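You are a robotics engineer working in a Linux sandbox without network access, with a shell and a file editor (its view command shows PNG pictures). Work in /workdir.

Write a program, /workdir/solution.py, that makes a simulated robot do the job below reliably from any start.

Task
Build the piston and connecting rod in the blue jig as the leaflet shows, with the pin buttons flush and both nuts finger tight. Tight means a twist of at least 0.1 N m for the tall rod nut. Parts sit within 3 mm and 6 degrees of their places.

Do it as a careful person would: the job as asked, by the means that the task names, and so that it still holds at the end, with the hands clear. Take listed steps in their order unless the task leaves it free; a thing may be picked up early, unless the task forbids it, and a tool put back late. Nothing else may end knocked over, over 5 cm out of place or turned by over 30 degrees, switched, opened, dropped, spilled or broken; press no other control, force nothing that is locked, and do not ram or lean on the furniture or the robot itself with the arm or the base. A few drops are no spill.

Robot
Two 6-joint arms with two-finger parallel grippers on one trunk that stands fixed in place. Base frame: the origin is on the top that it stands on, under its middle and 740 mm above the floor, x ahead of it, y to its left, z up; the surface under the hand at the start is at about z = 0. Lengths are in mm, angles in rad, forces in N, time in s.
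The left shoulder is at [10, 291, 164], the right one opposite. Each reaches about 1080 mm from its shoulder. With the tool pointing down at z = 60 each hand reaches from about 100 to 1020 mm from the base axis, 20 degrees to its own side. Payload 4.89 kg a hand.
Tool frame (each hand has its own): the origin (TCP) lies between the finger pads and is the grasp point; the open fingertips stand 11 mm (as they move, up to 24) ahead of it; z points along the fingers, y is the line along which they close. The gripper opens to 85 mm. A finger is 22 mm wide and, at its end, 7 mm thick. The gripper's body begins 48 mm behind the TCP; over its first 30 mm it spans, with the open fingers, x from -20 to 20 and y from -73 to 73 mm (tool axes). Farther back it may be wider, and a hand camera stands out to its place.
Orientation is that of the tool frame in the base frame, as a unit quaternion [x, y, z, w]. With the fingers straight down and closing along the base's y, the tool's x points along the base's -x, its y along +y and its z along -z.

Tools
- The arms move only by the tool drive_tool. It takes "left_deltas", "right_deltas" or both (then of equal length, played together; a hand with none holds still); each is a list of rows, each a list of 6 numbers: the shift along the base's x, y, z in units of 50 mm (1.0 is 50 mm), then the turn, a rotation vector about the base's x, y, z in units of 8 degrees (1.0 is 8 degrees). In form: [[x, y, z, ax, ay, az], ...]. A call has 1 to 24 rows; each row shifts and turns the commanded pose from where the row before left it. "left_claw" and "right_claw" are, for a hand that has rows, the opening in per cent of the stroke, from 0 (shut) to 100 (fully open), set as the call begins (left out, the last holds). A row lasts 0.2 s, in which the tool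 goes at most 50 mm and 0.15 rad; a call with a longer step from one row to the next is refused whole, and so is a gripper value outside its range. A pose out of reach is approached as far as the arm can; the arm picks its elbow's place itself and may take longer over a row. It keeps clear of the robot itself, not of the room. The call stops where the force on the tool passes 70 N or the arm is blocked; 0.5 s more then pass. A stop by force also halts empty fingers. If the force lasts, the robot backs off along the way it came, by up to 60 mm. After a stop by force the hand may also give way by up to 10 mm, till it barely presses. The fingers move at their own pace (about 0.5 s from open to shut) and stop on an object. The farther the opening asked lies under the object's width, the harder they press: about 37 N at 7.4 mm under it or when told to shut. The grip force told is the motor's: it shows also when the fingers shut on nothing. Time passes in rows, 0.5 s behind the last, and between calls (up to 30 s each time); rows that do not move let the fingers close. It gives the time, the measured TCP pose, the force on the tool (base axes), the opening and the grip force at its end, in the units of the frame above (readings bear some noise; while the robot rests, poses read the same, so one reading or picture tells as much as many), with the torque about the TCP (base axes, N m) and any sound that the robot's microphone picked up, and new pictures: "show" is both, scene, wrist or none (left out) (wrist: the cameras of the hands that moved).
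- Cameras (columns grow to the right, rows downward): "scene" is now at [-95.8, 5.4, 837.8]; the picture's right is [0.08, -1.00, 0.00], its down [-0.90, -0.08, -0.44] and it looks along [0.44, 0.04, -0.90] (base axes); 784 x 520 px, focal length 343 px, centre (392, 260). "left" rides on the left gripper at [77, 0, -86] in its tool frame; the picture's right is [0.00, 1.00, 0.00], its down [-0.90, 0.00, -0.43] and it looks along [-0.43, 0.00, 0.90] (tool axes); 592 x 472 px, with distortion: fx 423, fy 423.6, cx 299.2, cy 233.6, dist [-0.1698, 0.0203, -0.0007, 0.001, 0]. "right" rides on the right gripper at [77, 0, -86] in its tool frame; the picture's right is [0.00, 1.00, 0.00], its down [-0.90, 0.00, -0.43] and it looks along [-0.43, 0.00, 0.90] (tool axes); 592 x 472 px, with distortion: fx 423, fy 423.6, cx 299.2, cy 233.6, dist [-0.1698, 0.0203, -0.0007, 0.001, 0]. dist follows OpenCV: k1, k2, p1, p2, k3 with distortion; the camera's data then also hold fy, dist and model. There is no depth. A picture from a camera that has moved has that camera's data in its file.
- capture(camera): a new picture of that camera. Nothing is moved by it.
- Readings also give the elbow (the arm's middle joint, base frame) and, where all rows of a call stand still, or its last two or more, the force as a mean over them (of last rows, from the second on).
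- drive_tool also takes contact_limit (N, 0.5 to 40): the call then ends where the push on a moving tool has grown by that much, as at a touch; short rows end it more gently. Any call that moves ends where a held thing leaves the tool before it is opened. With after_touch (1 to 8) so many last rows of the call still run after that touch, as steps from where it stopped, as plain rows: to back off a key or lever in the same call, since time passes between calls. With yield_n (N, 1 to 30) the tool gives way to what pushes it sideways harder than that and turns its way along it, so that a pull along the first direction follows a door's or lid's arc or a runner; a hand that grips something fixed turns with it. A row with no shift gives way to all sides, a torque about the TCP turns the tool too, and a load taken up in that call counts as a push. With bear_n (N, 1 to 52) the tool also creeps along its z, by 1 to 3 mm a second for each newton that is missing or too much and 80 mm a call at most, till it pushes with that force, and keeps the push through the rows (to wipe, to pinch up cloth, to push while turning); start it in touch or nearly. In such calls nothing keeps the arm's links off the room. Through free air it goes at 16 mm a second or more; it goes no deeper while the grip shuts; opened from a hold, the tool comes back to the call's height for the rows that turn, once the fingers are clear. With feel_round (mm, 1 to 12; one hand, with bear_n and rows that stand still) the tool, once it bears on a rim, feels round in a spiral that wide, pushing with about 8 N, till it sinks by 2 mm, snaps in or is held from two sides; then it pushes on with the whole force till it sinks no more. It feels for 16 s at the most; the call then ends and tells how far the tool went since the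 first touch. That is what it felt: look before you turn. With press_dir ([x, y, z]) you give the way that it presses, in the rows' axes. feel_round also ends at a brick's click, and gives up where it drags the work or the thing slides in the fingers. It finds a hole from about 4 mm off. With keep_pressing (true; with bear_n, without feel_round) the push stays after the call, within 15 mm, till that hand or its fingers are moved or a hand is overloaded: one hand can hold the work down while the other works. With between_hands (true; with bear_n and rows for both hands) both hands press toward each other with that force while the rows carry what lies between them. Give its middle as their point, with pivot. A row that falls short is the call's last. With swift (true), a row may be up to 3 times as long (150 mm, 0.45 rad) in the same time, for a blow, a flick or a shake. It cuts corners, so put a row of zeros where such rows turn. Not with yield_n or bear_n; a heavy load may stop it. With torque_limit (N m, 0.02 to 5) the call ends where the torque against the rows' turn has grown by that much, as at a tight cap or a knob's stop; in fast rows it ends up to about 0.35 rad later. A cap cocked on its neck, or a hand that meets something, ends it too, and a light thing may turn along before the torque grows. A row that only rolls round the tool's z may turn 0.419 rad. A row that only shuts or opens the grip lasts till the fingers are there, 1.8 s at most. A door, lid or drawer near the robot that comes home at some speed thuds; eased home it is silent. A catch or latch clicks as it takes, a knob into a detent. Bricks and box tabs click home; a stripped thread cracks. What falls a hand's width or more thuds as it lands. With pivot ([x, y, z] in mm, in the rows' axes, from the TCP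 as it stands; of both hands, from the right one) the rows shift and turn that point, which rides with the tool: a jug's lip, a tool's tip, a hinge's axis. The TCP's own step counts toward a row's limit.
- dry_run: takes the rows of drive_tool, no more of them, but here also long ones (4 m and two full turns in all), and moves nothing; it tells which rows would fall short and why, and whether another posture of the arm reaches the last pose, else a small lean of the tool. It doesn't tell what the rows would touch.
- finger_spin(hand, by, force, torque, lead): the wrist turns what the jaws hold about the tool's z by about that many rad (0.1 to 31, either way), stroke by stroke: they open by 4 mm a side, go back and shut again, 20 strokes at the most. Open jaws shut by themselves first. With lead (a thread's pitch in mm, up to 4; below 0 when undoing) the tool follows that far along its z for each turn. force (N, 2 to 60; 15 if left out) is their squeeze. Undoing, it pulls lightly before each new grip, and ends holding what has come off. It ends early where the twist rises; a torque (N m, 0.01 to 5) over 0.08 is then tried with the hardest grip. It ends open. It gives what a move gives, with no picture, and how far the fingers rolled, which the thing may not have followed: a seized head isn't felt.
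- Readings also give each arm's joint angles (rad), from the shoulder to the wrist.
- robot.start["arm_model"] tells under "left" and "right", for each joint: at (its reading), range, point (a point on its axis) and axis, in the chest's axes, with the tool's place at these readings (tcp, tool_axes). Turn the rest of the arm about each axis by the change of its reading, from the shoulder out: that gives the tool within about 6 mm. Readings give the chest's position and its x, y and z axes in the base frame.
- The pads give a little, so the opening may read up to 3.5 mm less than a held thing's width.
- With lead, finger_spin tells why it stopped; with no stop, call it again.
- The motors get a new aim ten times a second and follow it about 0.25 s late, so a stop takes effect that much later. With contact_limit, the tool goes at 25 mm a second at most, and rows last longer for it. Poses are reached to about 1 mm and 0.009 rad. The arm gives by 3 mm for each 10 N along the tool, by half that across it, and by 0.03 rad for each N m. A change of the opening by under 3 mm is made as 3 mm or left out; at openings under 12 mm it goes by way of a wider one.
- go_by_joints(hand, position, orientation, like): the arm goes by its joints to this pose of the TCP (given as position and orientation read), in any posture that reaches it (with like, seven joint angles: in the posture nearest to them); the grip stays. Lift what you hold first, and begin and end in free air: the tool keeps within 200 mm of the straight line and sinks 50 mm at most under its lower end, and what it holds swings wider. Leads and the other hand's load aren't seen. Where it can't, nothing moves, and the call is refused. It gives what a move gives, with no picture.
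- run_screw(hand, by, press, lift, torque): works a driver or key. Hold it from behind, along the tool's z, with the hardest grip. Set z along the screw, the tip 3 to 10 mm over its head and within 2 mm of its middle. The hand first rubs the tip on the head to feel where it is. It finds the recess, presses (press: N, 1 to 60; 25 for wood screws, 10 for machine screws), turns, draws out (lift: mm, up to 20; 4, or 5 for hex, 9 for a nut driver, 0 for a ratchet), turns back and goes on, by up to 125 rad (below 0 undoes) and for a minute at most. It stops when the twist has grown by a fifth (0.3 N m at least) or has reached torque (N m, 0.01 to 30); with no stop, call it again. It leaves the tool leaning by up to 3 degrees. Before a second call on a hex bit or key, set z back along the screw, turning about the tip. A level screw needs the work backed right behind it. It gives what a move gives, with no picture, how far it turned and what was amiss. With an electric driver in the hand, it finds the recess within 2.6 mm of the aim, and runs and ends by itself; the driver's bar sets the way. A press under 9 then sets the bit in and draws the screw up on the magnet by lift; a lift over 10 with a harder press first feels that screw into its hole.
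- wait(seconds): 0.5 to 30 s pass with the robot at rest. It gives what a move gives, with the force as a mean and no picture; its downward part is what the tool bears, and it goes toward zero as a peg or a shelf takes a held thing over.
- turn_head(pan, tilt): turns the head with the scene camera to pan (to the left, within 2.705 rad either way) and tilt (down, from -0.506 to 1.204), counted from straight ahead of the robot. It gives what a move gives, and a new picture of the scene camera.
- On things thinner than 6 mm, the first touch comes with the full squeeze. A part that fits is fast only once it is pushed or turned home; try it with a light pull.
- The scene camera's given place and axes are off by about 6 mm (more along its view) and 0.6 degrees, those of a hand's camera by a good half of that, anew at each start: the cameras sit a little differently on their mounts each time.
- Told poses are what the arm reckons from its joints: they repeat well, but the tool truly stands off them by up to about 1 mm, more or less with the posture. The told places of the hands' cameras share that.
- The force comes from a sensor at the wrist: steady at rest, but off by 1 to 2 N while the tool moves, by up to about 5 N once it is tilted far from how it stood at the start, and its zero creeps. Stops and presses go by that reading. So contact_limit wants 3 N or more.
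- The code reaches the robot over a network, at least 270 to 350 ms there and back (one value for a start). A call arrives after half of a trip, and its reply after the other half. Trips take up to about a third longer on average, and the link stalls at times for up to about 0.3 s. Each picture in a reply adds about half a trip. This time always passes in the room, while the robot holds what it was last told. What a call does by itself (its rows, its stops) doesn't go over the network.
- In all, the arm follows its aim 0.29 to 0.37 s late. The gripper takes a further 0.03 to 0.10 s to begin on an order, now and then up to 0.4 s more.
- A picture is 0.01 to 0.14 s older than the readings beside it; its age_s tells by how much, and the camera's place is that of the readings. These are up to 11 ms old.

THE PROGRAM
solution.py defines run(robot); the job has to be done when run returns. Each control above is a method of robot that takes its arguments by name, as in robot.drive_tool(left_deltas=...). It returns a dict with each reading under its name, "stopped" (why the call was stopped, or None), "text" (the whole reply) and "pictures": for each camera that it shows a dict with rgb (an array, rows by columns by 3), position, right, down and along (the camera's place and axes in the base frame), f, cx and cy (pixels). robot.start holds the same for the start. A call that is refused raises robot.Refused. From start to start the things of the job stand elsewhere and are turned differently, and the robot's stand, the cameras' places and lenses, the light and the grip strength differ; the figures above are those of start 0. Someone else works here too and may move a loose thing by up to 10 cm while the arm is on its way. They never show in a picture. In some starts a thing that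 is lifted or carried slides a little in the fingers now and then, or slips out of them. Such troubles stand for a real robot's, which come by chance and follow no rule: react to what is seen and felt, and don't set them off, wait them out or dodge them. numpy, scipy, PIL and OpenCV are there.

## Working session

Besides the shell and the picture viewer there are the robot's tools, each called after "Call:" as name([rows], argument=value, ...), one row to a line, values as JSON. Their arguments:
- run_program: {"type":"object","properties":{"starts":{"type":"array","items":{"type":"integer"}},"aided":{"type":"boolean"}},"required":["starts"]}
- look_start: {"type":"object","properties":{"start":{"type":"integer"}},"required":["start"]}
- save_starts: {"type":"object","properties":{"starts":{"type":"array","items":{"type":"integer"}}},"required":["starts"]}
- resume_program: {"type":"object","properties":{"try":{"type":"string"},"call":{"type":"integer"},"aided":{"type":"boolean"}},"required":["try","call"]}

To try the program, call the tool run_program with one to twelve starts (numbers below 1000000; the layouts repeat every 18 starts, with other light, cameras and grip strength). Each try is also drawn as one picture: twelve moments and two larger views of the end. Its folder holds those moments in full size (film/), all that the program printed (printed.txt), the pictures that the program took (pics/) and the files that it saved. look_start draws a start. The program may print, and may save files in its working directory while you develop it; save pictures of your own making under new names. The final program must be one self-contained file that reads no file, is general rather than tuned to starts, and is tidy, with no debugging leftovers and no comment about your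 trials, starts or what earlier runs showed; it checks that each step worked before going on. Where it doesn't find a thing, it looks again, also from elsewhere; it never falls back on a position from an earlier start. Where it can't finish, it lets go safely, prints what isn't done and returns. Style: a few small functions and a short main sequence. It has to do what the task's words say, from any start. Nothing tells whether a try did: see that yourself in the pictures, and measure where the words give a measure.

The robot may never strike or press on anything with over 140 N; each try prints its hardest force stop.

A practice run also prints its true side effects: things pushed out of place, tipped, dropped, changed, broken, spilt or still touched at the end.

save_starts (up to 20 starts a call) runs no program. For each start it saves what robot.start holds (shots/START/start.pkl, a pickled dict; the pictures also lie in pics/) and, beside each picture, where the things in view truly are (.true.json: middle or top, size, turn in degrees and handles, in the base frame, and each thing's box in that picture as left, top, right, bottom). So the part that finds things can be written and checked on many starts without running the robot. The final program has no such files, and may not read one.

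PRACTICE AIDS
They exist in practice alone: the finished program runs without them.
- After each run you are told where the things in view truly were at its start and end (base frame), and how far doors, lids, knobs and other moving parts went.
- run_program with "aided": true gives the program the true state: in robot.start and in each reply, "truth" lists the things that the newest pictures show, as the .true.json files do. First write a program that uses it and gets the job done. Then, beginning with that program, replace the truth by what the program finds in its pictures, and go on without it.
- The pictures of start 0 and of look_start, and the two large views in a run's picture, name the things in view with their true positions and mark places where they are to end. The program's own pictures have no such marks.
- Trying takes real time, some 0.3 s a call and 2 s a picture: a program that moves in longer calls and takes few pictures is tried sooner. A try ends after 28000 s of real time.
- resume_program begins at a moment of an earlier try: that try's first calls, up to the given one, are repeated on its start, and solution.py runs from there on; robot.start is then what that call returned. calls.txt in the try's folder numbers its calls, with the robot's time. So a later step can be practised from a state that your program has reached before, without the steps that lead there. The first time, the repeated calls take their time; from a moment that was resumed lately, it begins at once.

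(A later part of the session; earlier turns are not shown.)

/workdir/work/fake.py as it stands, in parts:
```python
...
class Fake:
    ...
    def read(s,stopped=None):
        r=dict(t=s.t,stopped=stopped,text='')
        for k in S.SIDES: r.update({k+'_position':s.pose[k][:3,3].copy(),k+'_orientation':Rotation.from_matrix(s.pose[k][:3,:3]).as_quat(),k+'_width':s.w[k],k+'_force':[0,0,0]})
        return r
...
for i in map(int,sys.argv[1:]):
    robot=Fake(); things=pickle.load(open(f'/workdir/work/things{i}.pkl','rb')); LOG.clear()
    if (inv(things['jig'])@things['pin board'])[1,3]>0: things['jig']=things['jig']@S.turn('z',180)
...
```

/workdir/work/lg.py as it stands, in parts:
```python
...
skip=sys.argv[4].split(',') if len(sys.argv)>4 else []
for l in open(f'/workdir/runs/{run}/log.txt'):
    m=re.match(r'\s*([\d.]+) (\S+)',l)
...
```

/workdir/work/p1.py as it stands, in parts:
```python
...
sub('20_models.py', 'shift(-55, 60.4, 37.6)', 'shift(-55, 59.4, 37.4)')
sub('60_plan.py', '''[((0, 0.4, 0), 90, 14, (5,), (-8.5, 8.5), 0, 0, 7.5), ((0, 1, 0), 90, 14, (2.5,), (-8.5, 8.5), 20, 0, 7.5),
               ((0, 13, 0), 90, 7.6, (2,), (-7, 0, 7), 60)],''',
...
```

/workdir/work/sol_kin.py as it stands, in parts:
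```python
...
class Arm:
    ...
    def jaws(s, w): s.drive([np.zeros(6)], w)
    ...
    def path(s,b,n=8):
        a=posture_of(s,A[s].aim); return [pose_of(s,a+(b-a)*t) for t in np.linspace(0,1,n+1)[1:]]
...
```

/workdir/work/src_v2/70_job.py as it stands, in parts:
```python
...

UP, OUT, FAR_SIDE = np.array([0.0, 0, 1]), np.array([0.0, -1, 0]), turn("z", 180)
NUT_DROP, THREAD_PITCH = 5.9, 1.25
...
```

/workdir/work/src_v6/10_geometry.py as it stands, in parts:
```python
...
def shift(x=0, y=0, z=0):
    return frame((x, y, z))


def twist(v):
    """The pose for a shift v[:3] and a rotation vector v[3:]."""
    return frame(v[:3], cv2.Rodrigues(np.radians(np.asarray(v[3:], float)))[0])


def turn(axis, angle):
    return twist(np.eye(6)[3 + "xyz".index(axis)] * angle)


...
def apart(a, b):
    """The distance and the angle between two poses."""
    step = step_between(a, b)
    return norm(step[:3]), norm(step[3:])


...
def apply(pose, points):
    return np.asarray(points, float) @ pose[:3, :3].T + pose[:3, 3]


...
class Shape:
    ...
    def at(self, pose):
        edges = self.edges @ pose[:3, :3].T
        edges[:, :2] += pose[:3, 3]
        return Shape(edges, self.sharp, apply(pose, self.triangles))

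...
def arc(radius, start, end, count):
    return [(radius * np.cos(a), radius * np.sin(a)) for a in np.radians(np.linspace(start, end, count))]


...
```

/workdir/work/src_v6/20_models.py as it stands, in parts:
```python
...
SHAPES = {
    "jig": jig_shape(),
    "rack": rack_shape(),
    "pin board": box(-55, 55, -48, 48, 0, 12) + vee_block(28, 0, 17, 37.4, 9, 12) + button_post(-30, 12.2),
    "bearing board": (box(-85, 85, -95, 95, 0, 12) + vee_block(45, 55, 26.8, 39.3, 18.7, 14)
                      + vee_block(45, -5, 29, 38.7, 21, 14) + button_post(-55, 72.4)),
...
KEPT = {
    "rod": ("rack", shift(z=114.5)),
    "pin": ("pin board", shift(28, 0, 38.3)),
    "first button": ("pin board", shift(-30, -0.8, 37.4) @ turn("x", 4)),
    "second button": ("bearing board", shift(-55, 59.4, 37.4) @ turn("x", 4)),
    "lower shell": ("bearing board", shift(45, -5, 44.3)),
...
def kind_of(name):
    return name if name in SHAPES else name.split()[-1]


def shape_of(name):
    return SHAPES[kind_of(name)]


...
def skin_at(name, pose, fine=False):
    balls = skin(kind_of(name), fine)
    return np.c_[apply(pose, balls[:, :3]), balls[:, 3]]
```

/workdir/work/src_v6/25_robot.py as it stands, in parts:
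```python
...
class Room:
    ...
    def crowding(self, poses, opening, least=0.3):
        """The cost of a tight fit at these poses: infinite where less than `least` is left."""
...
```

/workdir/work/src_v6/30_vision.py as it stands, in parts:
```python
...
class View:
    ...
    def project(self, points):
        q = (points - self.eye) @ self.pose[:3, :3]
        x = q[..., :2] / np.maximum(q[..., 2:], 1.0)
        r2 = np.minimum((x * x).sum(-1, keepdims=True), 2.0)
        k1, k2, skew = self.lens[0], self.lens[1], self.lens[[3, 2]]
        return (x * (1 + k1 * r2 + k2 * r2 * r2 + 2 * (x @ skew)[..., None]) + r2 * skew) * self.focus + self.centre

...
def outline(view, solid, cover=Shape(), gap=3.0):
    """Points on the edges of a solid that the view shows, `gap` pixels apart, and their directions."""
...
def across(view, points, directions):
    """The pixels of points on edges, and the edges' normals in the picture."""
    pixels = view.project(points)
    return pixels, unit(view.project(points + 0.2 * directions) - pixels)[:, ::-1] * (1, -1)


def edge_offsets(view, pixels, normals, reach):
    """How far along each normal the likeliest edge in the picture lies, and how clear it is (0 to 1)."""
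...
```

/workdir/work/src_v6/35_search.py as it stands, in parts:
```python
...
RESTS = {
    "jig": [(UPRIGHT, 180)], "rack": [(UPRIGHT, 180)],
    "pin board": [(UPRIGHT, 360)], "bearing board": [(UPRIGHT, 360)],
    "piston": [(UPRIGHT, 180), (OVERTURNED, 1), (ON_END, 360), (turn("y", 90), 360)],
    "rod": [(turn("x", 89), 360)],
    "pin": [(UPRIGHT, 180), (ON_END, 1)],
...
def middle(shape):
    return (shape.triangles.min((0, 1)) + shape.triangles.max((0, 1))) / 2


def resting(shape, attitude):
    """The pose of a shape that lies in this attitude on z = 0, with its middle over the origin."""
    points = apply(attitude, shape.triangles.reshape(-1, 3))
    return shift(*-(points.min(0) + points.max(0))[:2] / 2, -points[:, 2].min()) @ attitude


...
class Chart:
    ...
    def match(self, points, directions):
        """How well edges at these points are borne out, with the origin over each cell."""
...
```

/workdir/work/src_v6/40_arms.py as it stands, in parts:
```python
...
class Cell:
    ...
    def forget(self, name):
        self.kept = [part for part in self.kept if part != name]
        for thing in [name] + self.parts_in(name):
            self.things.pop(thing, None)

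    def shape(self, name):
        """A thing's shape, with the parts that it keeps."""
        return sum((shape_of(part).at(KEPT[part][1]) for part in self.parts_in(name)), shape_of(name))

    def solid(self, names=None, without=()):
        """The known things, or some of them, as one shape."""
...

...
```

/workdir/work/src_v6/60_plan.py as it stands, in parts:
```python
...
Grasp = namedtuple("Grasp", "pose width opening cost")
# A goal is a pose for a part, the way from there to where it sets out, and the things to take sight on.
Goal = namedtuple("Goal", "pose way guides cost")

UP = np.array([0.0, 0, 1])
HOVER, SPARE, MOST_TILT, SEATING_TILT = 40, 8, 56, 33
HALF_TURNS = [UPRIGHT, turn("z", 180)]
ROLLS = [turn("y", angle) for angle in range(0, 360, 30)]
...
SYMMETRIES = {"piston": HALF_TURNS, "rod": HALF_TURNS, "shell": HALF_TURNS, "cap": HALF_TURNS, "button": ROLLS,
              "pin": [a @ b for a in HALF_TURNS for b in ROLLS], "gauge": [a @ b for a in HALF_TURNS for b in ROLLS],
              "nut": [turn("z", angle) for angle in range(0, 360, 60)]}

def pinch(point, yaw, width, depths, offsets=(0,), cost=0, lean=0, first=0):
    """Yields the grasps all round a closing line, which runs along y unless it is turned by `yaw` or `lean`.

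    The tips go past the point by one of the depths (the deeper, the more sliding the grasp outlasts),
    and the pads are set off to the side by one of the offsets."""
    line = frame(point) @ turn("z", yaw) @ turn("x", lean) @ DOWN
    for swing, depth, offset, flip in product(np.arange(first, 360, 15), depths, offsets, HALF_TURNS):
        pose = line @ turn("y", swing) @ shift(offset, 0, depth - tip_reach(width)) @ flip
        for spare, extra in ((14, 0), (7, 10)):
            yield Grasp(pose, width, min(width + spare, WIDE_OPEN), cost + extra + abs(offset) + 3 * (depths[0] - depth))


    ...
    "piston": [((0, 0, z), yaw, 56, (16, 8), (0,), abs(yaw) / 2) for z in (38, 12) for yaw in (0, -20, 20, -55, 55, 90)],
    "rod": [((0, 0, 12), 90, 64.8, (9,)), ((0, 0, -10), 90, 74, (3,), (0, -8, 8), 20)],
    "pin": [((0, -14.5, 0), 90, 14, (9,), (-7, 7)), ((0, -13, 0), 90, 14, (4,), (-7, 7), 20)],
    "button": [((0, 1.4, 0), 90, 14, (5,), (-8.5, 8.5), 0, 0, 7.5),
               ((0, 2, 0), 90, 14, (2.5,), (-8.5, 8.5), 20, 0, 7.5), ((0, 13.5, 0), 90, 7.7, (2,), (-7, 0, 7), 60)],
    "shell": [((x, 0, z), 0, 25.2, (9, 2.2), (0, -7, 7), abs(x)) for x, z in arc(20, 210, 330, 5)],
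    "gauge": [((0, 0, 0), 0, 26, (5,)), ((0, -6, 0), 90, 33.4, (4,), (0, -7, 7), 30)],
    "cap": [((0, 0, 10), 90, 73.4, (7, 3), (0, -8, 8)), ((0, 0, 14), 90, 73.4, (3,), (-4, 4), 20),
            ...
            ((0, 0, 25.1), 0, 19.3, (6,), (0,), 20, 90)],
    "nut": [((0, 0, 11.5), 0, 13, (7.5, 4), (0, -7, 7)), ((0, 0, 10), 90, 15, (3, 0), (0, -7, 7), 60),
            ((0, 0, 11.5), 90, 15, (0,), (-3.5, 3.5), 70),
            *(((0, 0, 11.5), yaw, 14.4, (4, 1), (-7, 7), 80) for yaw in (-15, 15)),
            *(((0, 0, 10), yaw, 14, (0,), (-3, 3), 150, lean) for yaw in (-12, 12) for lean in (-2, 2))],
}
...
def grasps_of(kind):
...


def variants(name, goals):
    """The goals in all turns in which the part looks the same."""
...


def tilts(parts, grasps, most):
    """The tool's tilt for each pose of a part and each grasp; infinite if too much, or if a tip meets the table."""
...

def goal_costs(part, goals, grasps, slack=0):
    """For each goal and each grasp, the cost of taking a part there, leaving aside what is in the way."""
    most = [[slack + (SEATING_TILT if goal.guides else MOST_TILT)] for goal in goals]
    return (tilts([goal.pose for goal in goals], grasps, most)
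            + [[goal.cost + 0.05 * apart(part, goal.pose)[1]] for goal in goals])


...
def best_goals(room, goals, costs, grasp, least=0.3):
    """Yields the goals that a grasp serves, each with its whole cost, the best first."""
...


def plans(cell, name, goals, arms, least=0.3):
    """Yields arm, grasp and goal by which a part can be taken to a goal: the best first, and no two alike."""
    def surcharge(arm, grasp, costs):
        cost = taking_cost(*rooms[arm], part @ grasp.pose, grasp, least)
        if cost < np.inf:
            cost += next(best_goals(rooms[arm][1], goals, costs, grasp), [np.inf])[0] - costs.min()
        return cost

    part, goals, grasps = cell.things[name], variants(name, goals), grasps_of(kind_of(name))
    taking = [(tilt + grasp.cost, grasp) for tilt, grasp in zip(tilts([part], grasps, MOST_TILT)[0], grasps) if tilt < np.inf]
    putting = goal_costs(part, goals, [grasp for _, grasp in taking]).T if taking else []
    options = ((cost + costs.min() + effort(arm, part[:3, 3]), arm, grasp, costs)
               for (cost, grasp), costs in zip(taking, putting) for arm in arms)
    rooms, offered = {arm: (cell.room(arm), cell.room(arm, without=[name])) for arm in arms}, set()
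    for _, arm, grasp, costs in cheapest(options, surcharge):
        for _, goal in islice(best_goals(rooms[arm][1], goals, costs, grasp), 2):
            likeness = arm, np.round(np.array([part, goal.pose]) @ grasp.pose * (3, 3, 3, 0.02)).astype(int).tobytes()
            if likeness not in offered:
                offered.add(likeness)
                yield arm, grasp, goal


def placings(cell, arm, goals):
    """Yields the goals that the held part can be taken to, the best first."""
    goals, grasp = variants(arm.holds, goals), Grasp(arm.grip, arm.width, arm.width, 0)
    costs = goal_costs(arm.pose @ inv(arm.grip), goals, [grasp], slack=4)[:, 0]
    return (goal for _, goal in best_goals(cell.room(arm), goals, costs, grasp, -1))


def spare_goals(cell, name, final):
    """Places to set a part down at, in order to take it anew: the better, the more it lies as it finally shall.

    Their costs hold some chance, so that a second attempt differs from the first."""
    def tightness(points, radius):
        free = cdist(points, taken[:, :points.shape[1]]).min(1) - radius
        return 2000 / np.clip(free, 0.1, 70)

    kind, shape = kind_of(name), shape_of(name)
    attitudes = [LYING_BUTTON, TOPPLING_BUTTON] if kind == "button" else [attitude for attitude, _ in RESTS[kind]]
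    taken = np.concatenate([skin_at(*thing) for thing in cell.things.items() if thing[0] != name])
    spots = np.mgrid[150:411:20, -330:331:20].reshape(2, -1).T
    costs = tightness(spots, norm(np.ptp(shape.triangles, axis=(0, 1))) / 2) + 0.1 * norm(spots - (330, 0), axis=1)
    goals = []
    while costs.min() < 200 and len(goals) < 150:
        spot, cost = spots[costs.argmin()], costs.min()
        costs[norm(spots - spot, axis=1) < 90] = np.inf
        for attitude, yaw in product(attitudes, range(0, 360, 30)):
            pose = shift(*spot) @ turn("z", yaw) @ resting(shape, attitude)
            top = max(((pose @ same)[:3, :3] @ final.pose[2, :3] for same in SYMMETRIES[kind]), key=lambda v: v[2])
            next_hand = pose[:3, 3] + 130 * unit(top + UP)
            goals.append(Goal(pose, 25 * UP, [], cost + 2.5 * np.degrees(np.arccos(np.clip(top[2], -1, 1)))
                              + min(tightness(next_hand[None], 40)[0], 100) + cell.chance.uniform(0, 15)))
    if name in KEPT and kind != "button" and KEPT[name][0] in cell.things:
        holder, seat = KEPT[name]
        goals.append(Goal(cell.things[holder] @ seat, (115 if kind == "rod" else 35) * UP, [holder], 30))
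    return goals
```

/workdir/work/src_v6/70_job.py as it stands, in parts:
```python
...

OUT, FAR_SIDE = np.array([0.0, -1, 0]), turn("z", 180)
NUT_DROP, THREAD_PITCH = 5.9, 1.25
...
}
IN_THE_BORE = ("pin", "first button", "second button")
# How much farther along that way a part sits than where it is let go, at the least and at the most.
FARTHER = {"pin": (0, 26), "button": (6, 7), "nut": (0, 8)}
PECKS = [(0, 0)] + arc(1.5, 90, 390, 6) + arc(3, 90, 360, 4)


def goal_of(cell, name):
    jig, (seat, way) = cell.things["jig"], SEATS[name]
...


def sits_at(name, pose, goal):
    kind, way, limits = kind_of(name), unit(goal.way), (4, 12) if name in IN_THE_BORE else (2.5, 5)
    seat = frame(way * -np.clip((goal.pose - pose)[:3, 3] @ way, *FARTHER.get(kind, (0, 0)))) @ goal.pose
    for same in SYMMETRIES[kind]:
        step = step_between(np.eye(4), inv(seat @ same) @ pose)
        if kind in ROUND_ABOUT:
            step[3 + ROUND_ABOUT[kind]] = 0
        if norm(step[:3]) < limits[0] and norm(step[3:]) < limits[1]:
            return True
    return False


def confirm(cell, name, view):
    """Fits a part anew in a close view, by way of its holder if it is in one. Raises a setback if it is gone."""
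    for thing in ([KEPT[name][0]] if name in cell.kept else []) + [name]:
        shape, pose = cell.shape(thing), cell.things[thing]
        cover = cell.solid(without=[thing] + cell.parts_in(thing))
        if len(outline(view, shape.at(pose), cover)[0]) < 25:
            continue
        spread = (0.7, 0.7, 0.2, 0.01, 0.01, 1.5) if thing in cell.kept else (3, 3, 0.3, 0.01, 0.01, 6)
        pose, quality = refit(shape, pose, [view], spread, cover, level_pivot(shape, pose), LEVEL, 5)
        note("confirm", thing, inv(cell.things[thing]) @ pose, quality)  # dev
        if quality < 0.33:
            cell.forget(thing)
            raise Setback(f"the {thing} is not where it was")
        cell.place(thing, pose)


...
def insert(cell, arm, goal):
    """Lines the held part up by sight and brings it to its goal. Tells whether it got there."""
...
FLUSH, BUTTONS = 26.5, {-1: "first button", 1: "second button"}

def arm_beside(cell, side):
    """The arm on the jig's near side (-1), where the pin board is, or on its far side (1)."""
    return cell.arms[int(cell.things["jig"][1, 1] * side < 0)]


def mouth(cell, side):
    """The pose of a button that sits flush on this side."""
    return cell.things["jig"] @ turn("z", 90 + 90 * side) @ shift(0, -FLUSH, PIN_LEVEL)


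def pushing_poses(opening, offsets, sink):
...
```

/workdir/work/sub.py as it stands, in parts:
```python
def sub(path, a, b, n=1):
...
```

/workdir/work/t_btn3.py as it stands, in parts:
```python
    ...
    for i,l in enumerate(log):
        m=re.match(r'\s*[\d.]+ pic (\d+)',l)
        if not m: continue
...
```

```bash
cd /workdir
cat > work/t_evid.py <<'E'
import sys,re,glob,numpy as np,time
sys.path.insert(0,'/workdir/work'); from dv import *
from scipy.spatial import KDTree
def evidence(shape,pose,views,cover,gap=2.5):
    borne=[]
    for view in views:
        pixels,normals=S.across(view,*S.outline(view,shape.at(pose),cover,2))
        own=KDTree(view.project(S.outline(view,cover,gap=3)[0])).query(pixels)[0]>gap
        if own.sum()<1: continue
        offsets,clarity=S.edge_offsets(view,pixels[own],normals[own],2)
        borne+=list(clarity*(abs(offsets)<1))
    return sum(borne)/(len(borne)+15),len(borne)
TN=S.TRUE_NAME
for run in sys.argv[1:]:
    pics=[]; L=open(f'/workdir/runs/{run}/log.txt').read().splitlines(); n=0; name=None
    for l in L:
        m=re.match(r'\s*[\d.]+ pic (\d+)',l)
        if m: pics.append(int(m.group(1)))
        m=re.match(r'\s*[\d.]+ (closely ([a-z ]+)|tumbled) ?\[(.*)\] ([\d.]+)',l)
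        if m and n<12:
            name=(m.group(2) or name).strip()
            if name in S.FIXTURES: continue
            pose=S.twist(np.array(m.group(3).replace('|','').split(),float)); vs=[get(run,k) for k in pics[-2:]]; d=vs[-1][1]
            c=S.apply(pose,S.middle(S.shape_of(name)))
            err=min([np.linalg.norm(t['centre']-c) for t in d['truth'] if t['name']==TN[S.kind_of(name)] and 'centre' in t],default=99)
            t=time.time(); e=evidence(S.shape_of(name),pose,[v for v,_ in vs],solid(d,[name])); n+=1
            print(run[-2:],pics[-1],m.group(1)[:4],name[:9].ljust(9),'TRUE ' if err<4 else 'false','q',m.group(4),'e %.2f n%d'%e,'%.1fs'%(time.time()-t))
E
export OMP_NUM_THREADS=1 OPENBLAS_NUM_THREADS=1; (python3 work/t_evid.py 027_start57 027_start58 027_start59 027_start55 027_start54 > /tmp/e1.txt 2>&1 &); python3 work/t_evid.py 027_start70 027_start71 027_start64 027_start67 026_start45 > /tmp/e2.txt 2>&1; sleep 5; cat /tmp/e1.txt /tmp/e2.txt | sort -k6,6 -s | awk '{printf "%s | ", $0; if(NR%2==0) print ""}' | sed 's/  */ /g'
```

```text
57 58 clos cap TRUE q 0.78 e 0.77 n648 0.1s | 59 62 clos cap TRUE q 0.75 e 0.75 n658 0.1s | 
70 58 clos cap TRUE q 0.71 e 0.74 n538 0.1s | 70 62 clos cap TRUE q 0.63 e 0.67 n627 0.1s | 
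70 80 clos cap TRUE q 0.79 e 0.79 n582 0.1s | 70 89 clos cap TRUE q 0.80 e 0.80 n615 0.1s | 
45 20 clos piston TRUE q 0.83 e 0.83 n1036 0.1s | 57 40 clos second bu TRUE q 0.50 e 0.56 n187 0.1s | 
57 40 tumb second bu TRUE q 0.65 e 0.63 n201 0.1s | 57 65 clos first nut TRUE q 0.86 e 0.83 n336 0.1s | 
58 48 clos first but TRUE q 0.64 e 0.60 n225 0.1s | 58 54 clos first but TRUE q 0.55 e 0.63 n189 0.1s | 
58 54 tumb first but TRUE q 0.64 e 0.65 n191 0.1s | 59 40 clos second bu TRUE q 0.51 e 0.59 n179 0.1s | 
59 40 tumb second bu TRUE q 0.62 e 0.61 n200 0.1s | 55 18 clos second nu TRUE q 0.42 e 0.49 n195 0.1s | 
55 18 tumb second nu TRUE q 0.57 e 0.56 n211 0.1s | 55 29 clos first but TRUE q 0.69 e 0.68 n66 0.1s | 
54 32 clos first but TRUE q 0.56 e 0.61 n207 0.1s | 54 44 clos second bu TRUE q 0.50 e 0.61 n167 0.1s | 
54 44 tumb second bu TRUE q 0.63 e 0.63 n182 0.1s | 54 47 clos second bu TRUE q 0.60 e 0.57 n159 0.1s | 
54 50 clos second bu TRUE q 0.61 e 0.58 n180 0.1s | 54 53 clos second bu TRUE q 0.64 e 0.61 n179 0.1s | 
54 56 clos second bu TRUE q 0.62 e 0.63 n157 0.1s | 54 59 clos second bu TRUE q 0.63 e 0.60 n177 0.1s | 
54 62 clos second bu TRUE q 0.66 e 0.61 n164 0.1s | 54 65 clos second bu TRUE q 0.63 e 0.63 n180 0.1s | 
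54 68 clos second bu TRUE q 0.61 e 0.58 n174 0.1s | 54 71 clos second bu TRUE q 0.59 e 0.61 n181 0.1s | 
70 32 clos first but TRUE q 0.49 e 0.53 n208 0.1s | 70 32 tumb first but TRUE q 0.58 e 0.59 n202 0.1s | 
70 51 clos upper she TRUE q 0.77 e 0.74 n362 0.1s | 71 57 clos second nu TRUE q 0.78 e 0.55 n290 0.2s | 
71 61 clos second nu TRUE q 0.50 e 0.56 n309 0.1s | 71 61 tumb second nu TRUE q 0.75 e 0.73 n293 0.1s | 
71 70 clos second nu TRUE q 0.60 e 0.66 n309 0.1s | 71 82 clos second nu TRUE q 0.61 e 0.70 n302 0.1s | 
71 89 clos second nu TRUE q 0.56 e 0.63 n211 0.1s | 64 37 clos second bu TRUE q 0.46 e 0.57 n154 0.1s | 
64 37 tumb second bu TRUE q 0.57 e 0.59 n148 0.1s | 64 40 clos second bu TRUE q 0.59 e 0.58 n150 0.1s | 
64 43 clos second bu TRUE q 0.59 e 0.56 n151 0.1s | 64 46 clos second bu TRUE q 0.58 e 0.59 n150 0.1s | 
64 49 clos second bu TRUE q 0.54 e 0.53 n153 0.1s | 64 49 tumb second bu TRUE q 0.53 e 0.51 n153 0.1s | 
64 52 clos second bu TRUE q 0.54 e 0.53 n149 0.1s | 64 52 tumb second bu TRUE q 0.55 e 0.53 n146 0.1s | 
64 55 clos second bu TRUE q 0.53 e 0.49 n150 0.1s | 64 55 tumb second bu TRUE q 0.55 e 0.54 n153 0.1s | 
64 58 clos second bu TRUE q 0.56 e 0.57 n151 0.1s | 67 34 clos first but TRUE q 0.54 e 0.61 n168 0.1s | 
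67 34 tumb first but TRUE q 0.55 e 0.60 n161 0.1s | 67 37 clos first but TRUE q 0.61 e 0.63 n168 0.1s | 
67 40 clos first but TRUE q 0.62 e 0.62 n171 0.1s | 67 43 clos first but TRUE q 0.64 e 0.65 n171 0.1s | 
67 46 clos first but TRUE q 0.66 e 0.68 n169 0.1s | 67 49 clos first but TRUE q 0.62 e 0.60 n167 0.1s | 
67 52 clos first but TRUE q 0.71 e 0.67 n165 0.1s | 67 55 clos first but TRUE q 0.63 e 0.58 n169 0.1s | 
67 58 clos first but TRUE q 0.67 e 0.66 n167 0.1s | 45 93 clos upper she TRUE q 0.34 e 0.30 n705 0.1s | 
58 78 clos first nut false q 0.25 e 0.08 n197 0.1s | 58 78 tumb first nut false q 0.37 e 0.06 n149 0.1s | 
58 80 clos first nut false q 0.48 e 0.37 n106 0.1s | 58 80 tumb first nut false q 0.61 e 0.47 n109 0.1s | 
58 84 clos first nut false q 0.64 e 0.47 n111 0.1s | 58 88 clos first nut false q 0.62 e 0.47 n112 0.1s | 
58 92 clos first nut false q 0.61 e 0.42 n117 0.1s | 58 96 clos first nut false q 0.51 e 0.19 n53 0.1s | 
58 96 tumb first nut false q 0.58 e 0.47 n137 0.1s | 59 69 clos first nut false q 0.41 e 0.29 n197 0.1s | 
59 69 tumb first nut false q 0.57 e 0.39 n125 0.1s | 59 73 clos first nut false q 0.45 e 0.27 n130 0.1s | 
59 73 tumb first nut false q 0.54 e 0.41 n152 0.1s | 59 77 clos first nut false q 0.50 e 0.44 n154 0.1s | 
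59 77 tumb first nut false q 0.51 e 0.37 n170 0.1s | 59 81 clos first nut false q 0.47 e 0.35 n144 0.1s | 
59 81 tumb first nut false q 0.51 e 0.38 n158 0.1s | 59 85 clos first nut false q 0.50 e 0.37 n159 0.1s | 
55 33 clos first but false q 0.25 e 0.24 n234 0.1s | 55 33 tumb first but false q 0.32 e 0.33 n191 0.1s | 
55 35 clos first but false q 0.28 e 0.27 n237 0.1s | 55 35 tumb first but false q 0.36 e 0.35 n229 0.1s | 
55 37 clos first but false q 0.35 e 0.25 n208 0.0s | 55 37 tumb first but false q 0.39 e 0.38 n202 0.0s | 
55 43 clos first but false q 0.26 e 0.09 n126 0.1s | 55 43 tumb first but false q 0.35 e 0.12 n83 0.1s | 
55 45 clos first but false q 0.25 e 0.05 n131 0.1s | 71 68 clos second nu false q 0.27 e 0.06 n155 0.1s | 
71 68 tumb second nu false q 0.37 e 0.10 n141 0.2s | 71 80 clos second nu false q 0.27 e 0.09 n184 0.2s | 
71 80 tumb second nu false q 0.36 e 0.10 n150 0.2s | 67 32 clos first but false q 0.31 e 0.17 n138 0.1s | 
67 32 tumb first but false q 0.35 e 0.13 n105 0.1s | 45 45 clos upper she false q 0.29 e 0.29 n725 0.1s | 
45 47 clos upper she false q 0.29 e 0.24 n770 0.1s | 45 53 clos upper she false q 0.29 e 0.28 n766 0.1s | 
45 55 clos upper she false q 0.29 e 0.27 n715 0.1s | 45 65 clos upper she false q 0.27 e 0.28 n471 0.1s | 
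45 67 clos upper she false q 0.29 e 0.27 n764 0.1s | 45 73 clos upper she false q 0.30 e 0.28 n738 0.1s | 
45 75 clos upper she false q 0.29 e 0.26 n772 0.1s | 45 81 clos upper she false q 0.29 e 0.28 n773 0.1s | 
45 83 clos upper she false q 0.33 e 0.33 n766 0.1s | 57 51 clos gauge false q 0.55 e 0.06 n123 0.1s | 
57 51 tumb gauge false q 0.55 e 0.11 n116 0.1s | 
```

```bash
cd /workdir && cp -r src work/src_v7 && cat > /tmp/edit1.py <<'E'
import sys; sys.path.insert(0,'/workdir/work')
from sub import sub
# ---- planner
s=open('/workdir/src/60_plan.py').read()
a=s.index('def placings(')
s=s[:a]+'''def placings(cell, arm, goals):
    """Yields the goals that the held part can be taken to, the best first; none if it has swung round in the jaws."""
    goals, grasp = variants(arm.holds, goals), Grasp(arm.grip, arm.width, arm.width, 0)
    costs = goal_costs(arm.holds, arm.pose @ inv(arm.grip), goals, [grasp], slack=4)[:, 0]
    return (goal for _, goal in best_goals(cell.room(arm), goals, costs, grasp, -1) if abs(arm.width - arm.span) < 12)


# ---------------------------------------------------------------- taking anew

# By how much about x a part may be off one of its rests when it is let go, and yet rock into that rest.
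ROCKS = {"button": (0, 36), "nut": (0, -22, 22), "cap": (0, -15, 15)}
REGRASP = 150


def free_spots(cell, name):
    """Yields free places on the table, each with a cost. That holds some chance, so that attempts differ."""
    taken = np.concatenate([skin_at(*thing) for thing in cell.things.items()])[:, :2]
    spots = np.mgrid[150:411:20, -330:331:20].reshape(2, -1).T
    free = cdist(spots, taken).min(1) - norm(np.ptp(shape_of(name).triangles, axis=(0, 1))) / 2
    costs = 2000 / np.clip(free, 0.1, 70) + 0.1 * norm(spots - (330, 0), axis=1) + cell.chance.uniform(0, 15, len(spots))
    while costs.min() < 250:
        spot = spots[costs.argmin()]
        yield shift(*spot), costs.min()
        costs[norm(spots - spot, axis=1) < 90] = np.inf


def seating_costs(cell, name, arm):
    """For each grasp, the cost of seating a part that this arm holds by it."""
    grasps, goals, room = grasps_of(kind_of(name)), variants(name, [goal_of(cell, name)]), cell.room(arm, without=[name])
    costs = goal_costs(name, goals[0].pose, goals, grasps).T + (0 if arm in seating_arms(cell, name) else np.inf)
    return np.array([next(best_goals(room, goals, *pair), [np.inf])[0] for pair in zip(costs, grasps)])


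def prospects(cell, name, releases, rests):
    """For each rest, the best ways on from there to the seat, by way of more rests if need be: cost, arm, grasp."""
    grasps, again = grasps_of(kind_of(name)), np.inf
    taking = tilts(rests, grasps, MOST_TILT) + [grasp.cost for grasp in grasps]
    putting = np.min([tilts(np.array(releases) @ same, grasps, MOST_TILT) for same in SYMMETRIES[kind_of(name)]], 0)
    seating = np.array([seating_costs(cell, name, arm) for arm in cell.arms])
    for _ in range(2):
        again = (putting + REGRASP + (taking + np.minimum(seating.min(0), again)).min(1, keepdims=True)).min(0)
    return [sorted(((costs[index], arm, grasps[index]) for arm, costs in zip(cell.arms, row + np.minimum(seating, again))
                    for index in np.argsort(costs)[:6]), key=lambda way: way[0]) for row in taking]


def spare_goals(cell, name):
    """Places to set a part down at in order to take it anew, each with the cost of going on from there."""
    def onward(rest, ways):
        return min(5 * REGRASP, next((cost for cost, arm, grasp in ways if rooms[arm].crowding(
            [rest @ grasp.pose, shift(z=60) @ rest @ grasp.pose @ shift(z=-HOVER)], grasp.opening) < np.inf), np.inf))

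    kind, rooms = kind_of(name), {arm: cell.room(arm, without=[name]) for arm in cell.arms}
    releases, rests = zip(*([resting(SHAPES[kind], turn("x", angle) @ attitude) for angle in (rock, 0)]
                            for attitude, _ in RESTS[kind] for rock in ROCKS.get(kind, (0,))))
    goals, ways = [], list(zip(releases, rests, prospects(cell, name, releases, rests)))
    for (spot, cost), yaw in product(islice(free_spots(cell, name), 6), range(0, 360, 30)):
        place = spot @ turn("z", yaw)
        goals += [Goal(place @ release, 25 * UP, [], cost + onward(place @ rest, onwards) + apart(release, rest)[1] / 2)
                  for release, rest, onwards in ways]
    if name == "rod" and "rack" in cell.things:
        goals.append(Goal(cell.things["rack"] @ KEPT[name][1], 115 * UP, ["rack"], 60))
    return goals
'''
open('/workdir/src/60_plan.py','w').write(s)
sub('60_plan.py','''def goal_costs(part, goals, grasps, slack=0):
    """For each goal and each grasp, the cost of taking a part there, leaving aside what is in the way."""
    most = [[slack + (SEATING_TILT if goal.guides else MOST_TILT)] for goal in goals]''','''def goal_costs(name, part, goals, grasps, slack=0):
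    """For each goal and each grasp, the cost of taking a part there, leaving aside what is in the way."""
    most = [[slack + (SEATING_TILT if goal.guides and name != "rod" else MOST_TILT)] for goal in goals]''')
sub('60_plan.py','putting = goal_costs(part, goals,','putting = goal_costs(name, part, goals,')
sub('60_plan.py','''    "rod": [((0, 0, 12), 90, 64.8, (9,)), ((0, 0, -10), 90, 74, (3,), (0, -8, 8), 20)],''',
'''    "rod": [((0, 0, 12), 90, 64.8, (9,)), ((0, 0, -10), 90, 74, (3,), (0, -8, 8), 90),
            *(((0, 0, z), 90, 28.5 + z / 6, (3,), (0, -5, 5), 40, 0, 7.5) for z in (-44, -52))],''')
sub('60_plan.py','''((0, 13.5, 0), 90, 7.7, (2,), (-7, 0, 7), 60)],''','''((0, 13.5, 0), 90, 7.7, (2,), (-7, 0, 7), 90),
               ((0, 8.5, 0), 0, 18, (3,), (-6, 0, 6), 70, -8)],''')
sub('60_plan.py','''for x, z in arc(20, 210, 330, 5)],''','''for x, z in arc(20, 210, 330, 5)]
    + [((0, 0, -3), 90, 46.6, (8, 3), (0, -6, 6), 60)],''')
sub('60_plan.py','''((0, 0, 10), 90, 15, (3, 0), (0, -7, 7), 60),
            ((0, 0, 11.5), 90, 15, (0,), (-3.5, 3.5), 70),
''','''((0, 0, 10), 90, 15, (3,), (0, -4, 4, -7, 7), 50),
            ((0, 0, 10), 90, 15, (0,), (0, -7, 7), 140),
''')
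sub('60_plan.py','(-3, 3), 150, lean)','(-3, 3), 190, lean)')
# ---- seats move ahead of the planner
j=open('/workdir/src/70_job.py').read()
a,b=j.index('OUT, FAR_SIDE ='),j.index('def confirm(')
seats=j[a:b]; j=j[:a]+'PECKS = [(0, 0)] + arc(1.5, 90, 390, 6) + arc(3, 90, 360, 4)\n\n\n'+j[b:]
open('/workdir/src/70_job.py','w').write(j)
seats=seats.replace('PECKS = [(0, 0)] + arc(1.5, 90, 390, 6) + arc(3, 90, 360, 4)\n','').replace('OUT, FAR_SIDE = np.array([0.0, -1, 0]), turn("z", 180)','UP, OUT, FAR_SIDE = np.array([0.0, 0, 1]), np.array([0.0, -1, 0]), turn("z", 180)')
seats=seats.replace('IN_THE_BORE = ("pin", "first button", "second button")','BUTTONS, IN_THE_BORE = {-1: "first button", 1: "second button"}, ("pin", "first button", "second button")')
seats=seats.replace('def sits_at(','''def arm_beside(cell, side):
    """The arm on the jig's near side (-1), where the pin board is, or on its far side (1)."""
    return cell.arms[int(cell.things["jig"][1, 1] * side < 0)]


def seating_arms(cell, name):
    return [arm_beside(cell, side) for side in BUTTONS if BUTTONS[side] == name] or cell.arms


def sits_at(''')
s=open('/workdir/src/60_plan.py').read()
sym=s[s.index('HALF_TURNS = '):s.index('\n\ndef pinch(')]
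goal='# A goal is a pose for a part, the way from there to where it sets out, and the things to take sight on.\nGoal = namedtuple("Goal", "pose way guides cost")\n'
s=s.replace(sym,'').replace(goal,'').replace('UP = np.array([0.0, 0, 1])\n','')
open('/workdir/src/60_plan.py','w').write(s)
open('/workdir/src/55_seats.py','w').write('\n\n# ---------------------------------------------------------------- where the parts go\n\n'+goal+'\n'+sym+seats.rstrip()+'\n')
E
python3 /tmp/edit1.py && cat src/55_seats.py && sed -n 1,50p src/60_plan.py
```

```text
# ---------------------------------------------------------------- where the parts go

# A goal is a pose for a part, the way from there to where it sets out, and the things to take sight on.
Goal = namedtuple("Goal", "pose way guides cost")

HALF_TURNS = [UPRIGHT, turn("z", 180)]
ROLLS = [turn("y", angle) for angle in range(0, 360, 30)]
ROUND_ABOUT = {"pin": 1, "button": 1, "gauge": 1, "nut": 2}
SYMMETRIES = {"piston": HALF_TURNS, "rod": HALF_TURNS, "shell": HALF_TURNS, "cap": HALF_TURNS, "button": ROLLS,
              "pin": [a @ b for a in HALF_TURNS for b in ROLLS], "gauge": [a @ b for a in HALF_TURNS for b in ROLLS],
              "nut": [turn("z", angle) for angle in range(0, 360, 60)]}
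UP, OUT, FAR_SIDE = np.array([0.0, 0, 1]), np.array([0.0, -1, 0]), turn("z", 180)
NUT_DROP, THREAD_PITCH = 5.9, 1.25

# Where each part is let go, in the jig's frame, and the way from there to where it sets out.
SEATS = {
    "piston": (shift(z=JIG_FLOOR), 122 * UP),
    "rod": (shift(z=SPLIT_LEVEL), 107 * UP),
    "pin": (shift(0, -21, PIN_LEVEL + 0.8), 42 * OUT),
    "first button": (shift(0, -32.5, PIN_LEVEL + 0.8), 26 * OUT),
    "second button": (FAR_SIDE @ shift(0, -32.5, PIN_LEVEL + 0.8), -26 * OUT),
    "lower shell": (shift(z=SPLIT_LEVEL), 70 * UP),
    "gauge": (shift(z=SPLIT_LEVEL), 62 * UP),
    "upper shell": (shift(z=SPLIT_LEVEL) @ turn("y", 180), 46 * UP),
    "cap": (shift(z=SPLIT_LEVEL), 46 * UP),
    "first nut": (shift(STUD_X, 0, SPLIT_LEVEL + STUD_TOP - NUT_DROP) @ turn("z", 30), 19 * UP),
    "second nut": (shift(-STUD_X, 0, SPLIT_LEVEL + STUD_TOP - NUT_DROP) @ turn("z", 30), 19 * UP),
}
BUTTONS, IN_THE_BORE = {-1: "first button", 1: "second button"}, ("pin", "first button", "second button")
# How much farther along that way a part sits than where it is let go, at the least and at the most.
FARTHER = {"pin": (0, 26), "button": (6, 7), "nut": (0, 8)}


def goal_of(cell, name):
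    jig, (seat, way) = cell.things["jig"], SEATS[name]
    return Goal(jig @ seat, jig[:3, :3] @ way, ["piston"] if name in IN_THE_BORE else ["jig"] + cell.built, 0)


def arm_beside(cell, side):
    """The arm on the jig's near side (-1), where the pin board is, or on its far side (1)."""
    return cell.arms[int(cell.things["jig"][1, 1] * side < 0)]


def seating_arms(cell, name):
    return [arm_beside(cell, side) for side in BUTTONS if BUTTONS[side] == name] or cell.arms


def sits_at(name, pose, goal):
    kind, way, limits = kind_of(name), unit(goal.way), (4, 12) if name in IN_THE_BORE else (2.5, 5)
    seat = frame(way * -np.clip((goal.pose - pose)[:3, 3] @ way, *FARTHER.get(kind, (0, 0)))) @ goal.pose
    for same in SYMMETRIES[kind]:
        step = step_between(np.eye(4), inv(seat @ same) @ pose)
        if kind in ROUND_ABOUT:
            step[3 + ROUND_ABOUT[kind]] = 0
        if norm(step[:3]) < limits[0] and norm(step[3:]) < limits[1]:
            return True
    return False


# ---------------------------------------------------------------- choosing grasps

# A grasp is the tool's pose in a part's frame, with the part's width there and the opening to come with.
Grasp = namedtuple("Grasp", "pose width opening cost")

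HOVER, SPARE, MOST_TILT, SEATING_TILT = 40, 8, 56, 33


def pinch(point, yaw, width, depths, offsets=(0,), cost=0, lean=0, first=0):
    """Yields the grasps all round a closing line, which runs along y unless it is turned by `yaw` or `lean`.

    The tips go past the point by one of the depths (the deeper, the more sliding the grasp outlasts),
    and the pads are set off to the side by one of the offsets."""
    line = frame(point) @ turn("z", yaw) @ turn("x", lean) @ DOWN
    for swing, depth, offset, flip in product(np.arange(first, 360, 15), depths, offsets, HALF_TURNS):
        pose = line @ turn("y", swing) @ shift(offset, 0, depth - tip_reach(width)) @ flip
        for spare, extra in ((14, 0), (7, 10)):
            yield Grasp(pose, width, min(width + spare, WIDE_OPEN), cost + extra + abs(offset) + 3 * (depths[0] - depth))


PINCHES = {
    "piston": [((0, 0, z), yaw, 56, (16, 8), (0,), abs(yaw) / 2) for z in (38, 12) for yaw in (0, -20, 20, -55, 55, 90)],
    "rod": [((0, 0, 12), 90, 64.8, (9,)), ((0, 0, -10), 90, 74, (3,), (0, -8, 8), 90),
            *(((0, 0, z), 90, 28.5 + z / 6, (3,), (0, -5, 5), 40, 0, 7.5) for z in (-44, -52))],
    "pin": [((0, -14.5, 0), 90, 14, (9,), (-7, 7)), ((0, -13, 0), 90, 14, (4,), (-7, 7), 20)],
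    "button": [((0, 1.4, 0), 90, 14, (5,), (-8.5, 8.5), 0, 0, 7.5),
               ((0, 2, 0), 90, 14, (2.5,), (-8.5, 8.5), 20, 0, 7.5), ((0, 13.5, 0), 90, 7.7, (2,), (-7, 0, 7), 90),
               ((0, 8.5, 0), 0, 18, (3,), (-6, 0, 6), 70, -8)],
    "shell": [((x, 0, z), 0, 25.2, (9, 2.2), (0, -7, 7), abs(x)) for x, z in arc(20, 210, 330, 5)]
    + [((0, 0, -3), 90, 46.6, (8, 3), (0, -6, 6), 60)],
    "gauge": [((0, 0, 0), 0, 26, (5,)), ((0, -6, 0), 90, 33.4, (4,), (0, -7, 7), 30)],
    "cap": [((0, 0, 10), 90, 73.4, (7, 3), (0, -8, 8)), ((0, 0, 14), 90, 73.4, (3,), (-4, 4), 20),
            ((0, 0, 29), 0, 20, (4,), (0,), 10), ((0, 0, 31), 0, 20, (4,), (0, -7, 7), 18),
            ((0, 0, 25.1), 0, 19.3, (6,), (0,), 20, 90)],
    "nut": [((0, 0, 11.5), 0, 13, (7.5, 4), (0, -7, 7)), ((0, 0, 10), 90, 15, (3,), (0, -4, 4, -7, 7), 50),
            ((0, 0, 10), 90, 15, (0,), (0, -7, 7), 140),
            *(((0, 0, 11.5), yaw, 14.4, (4, 1), (-7, 7), 80) for yaw in (-15, 15)),
            *(((0, 0, 10), yaw, 14, (0,), (-3, 3), 190, lean) for yaw in (-12, 12) for lean in (-2, 2))],
}


@cache
def grasps_of(kind):
    grasps = (grasp._replace(pose=same @ grasp.pose)
              for way in PINCHES[kind] for grasp in pinch(*way) for same in SYMMETRIES[kind])
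    return list({(np.round(grasp.pose * 20).astype(int).tobytes(), grasp.opening): grasp for grasp in grasps}.values())
```

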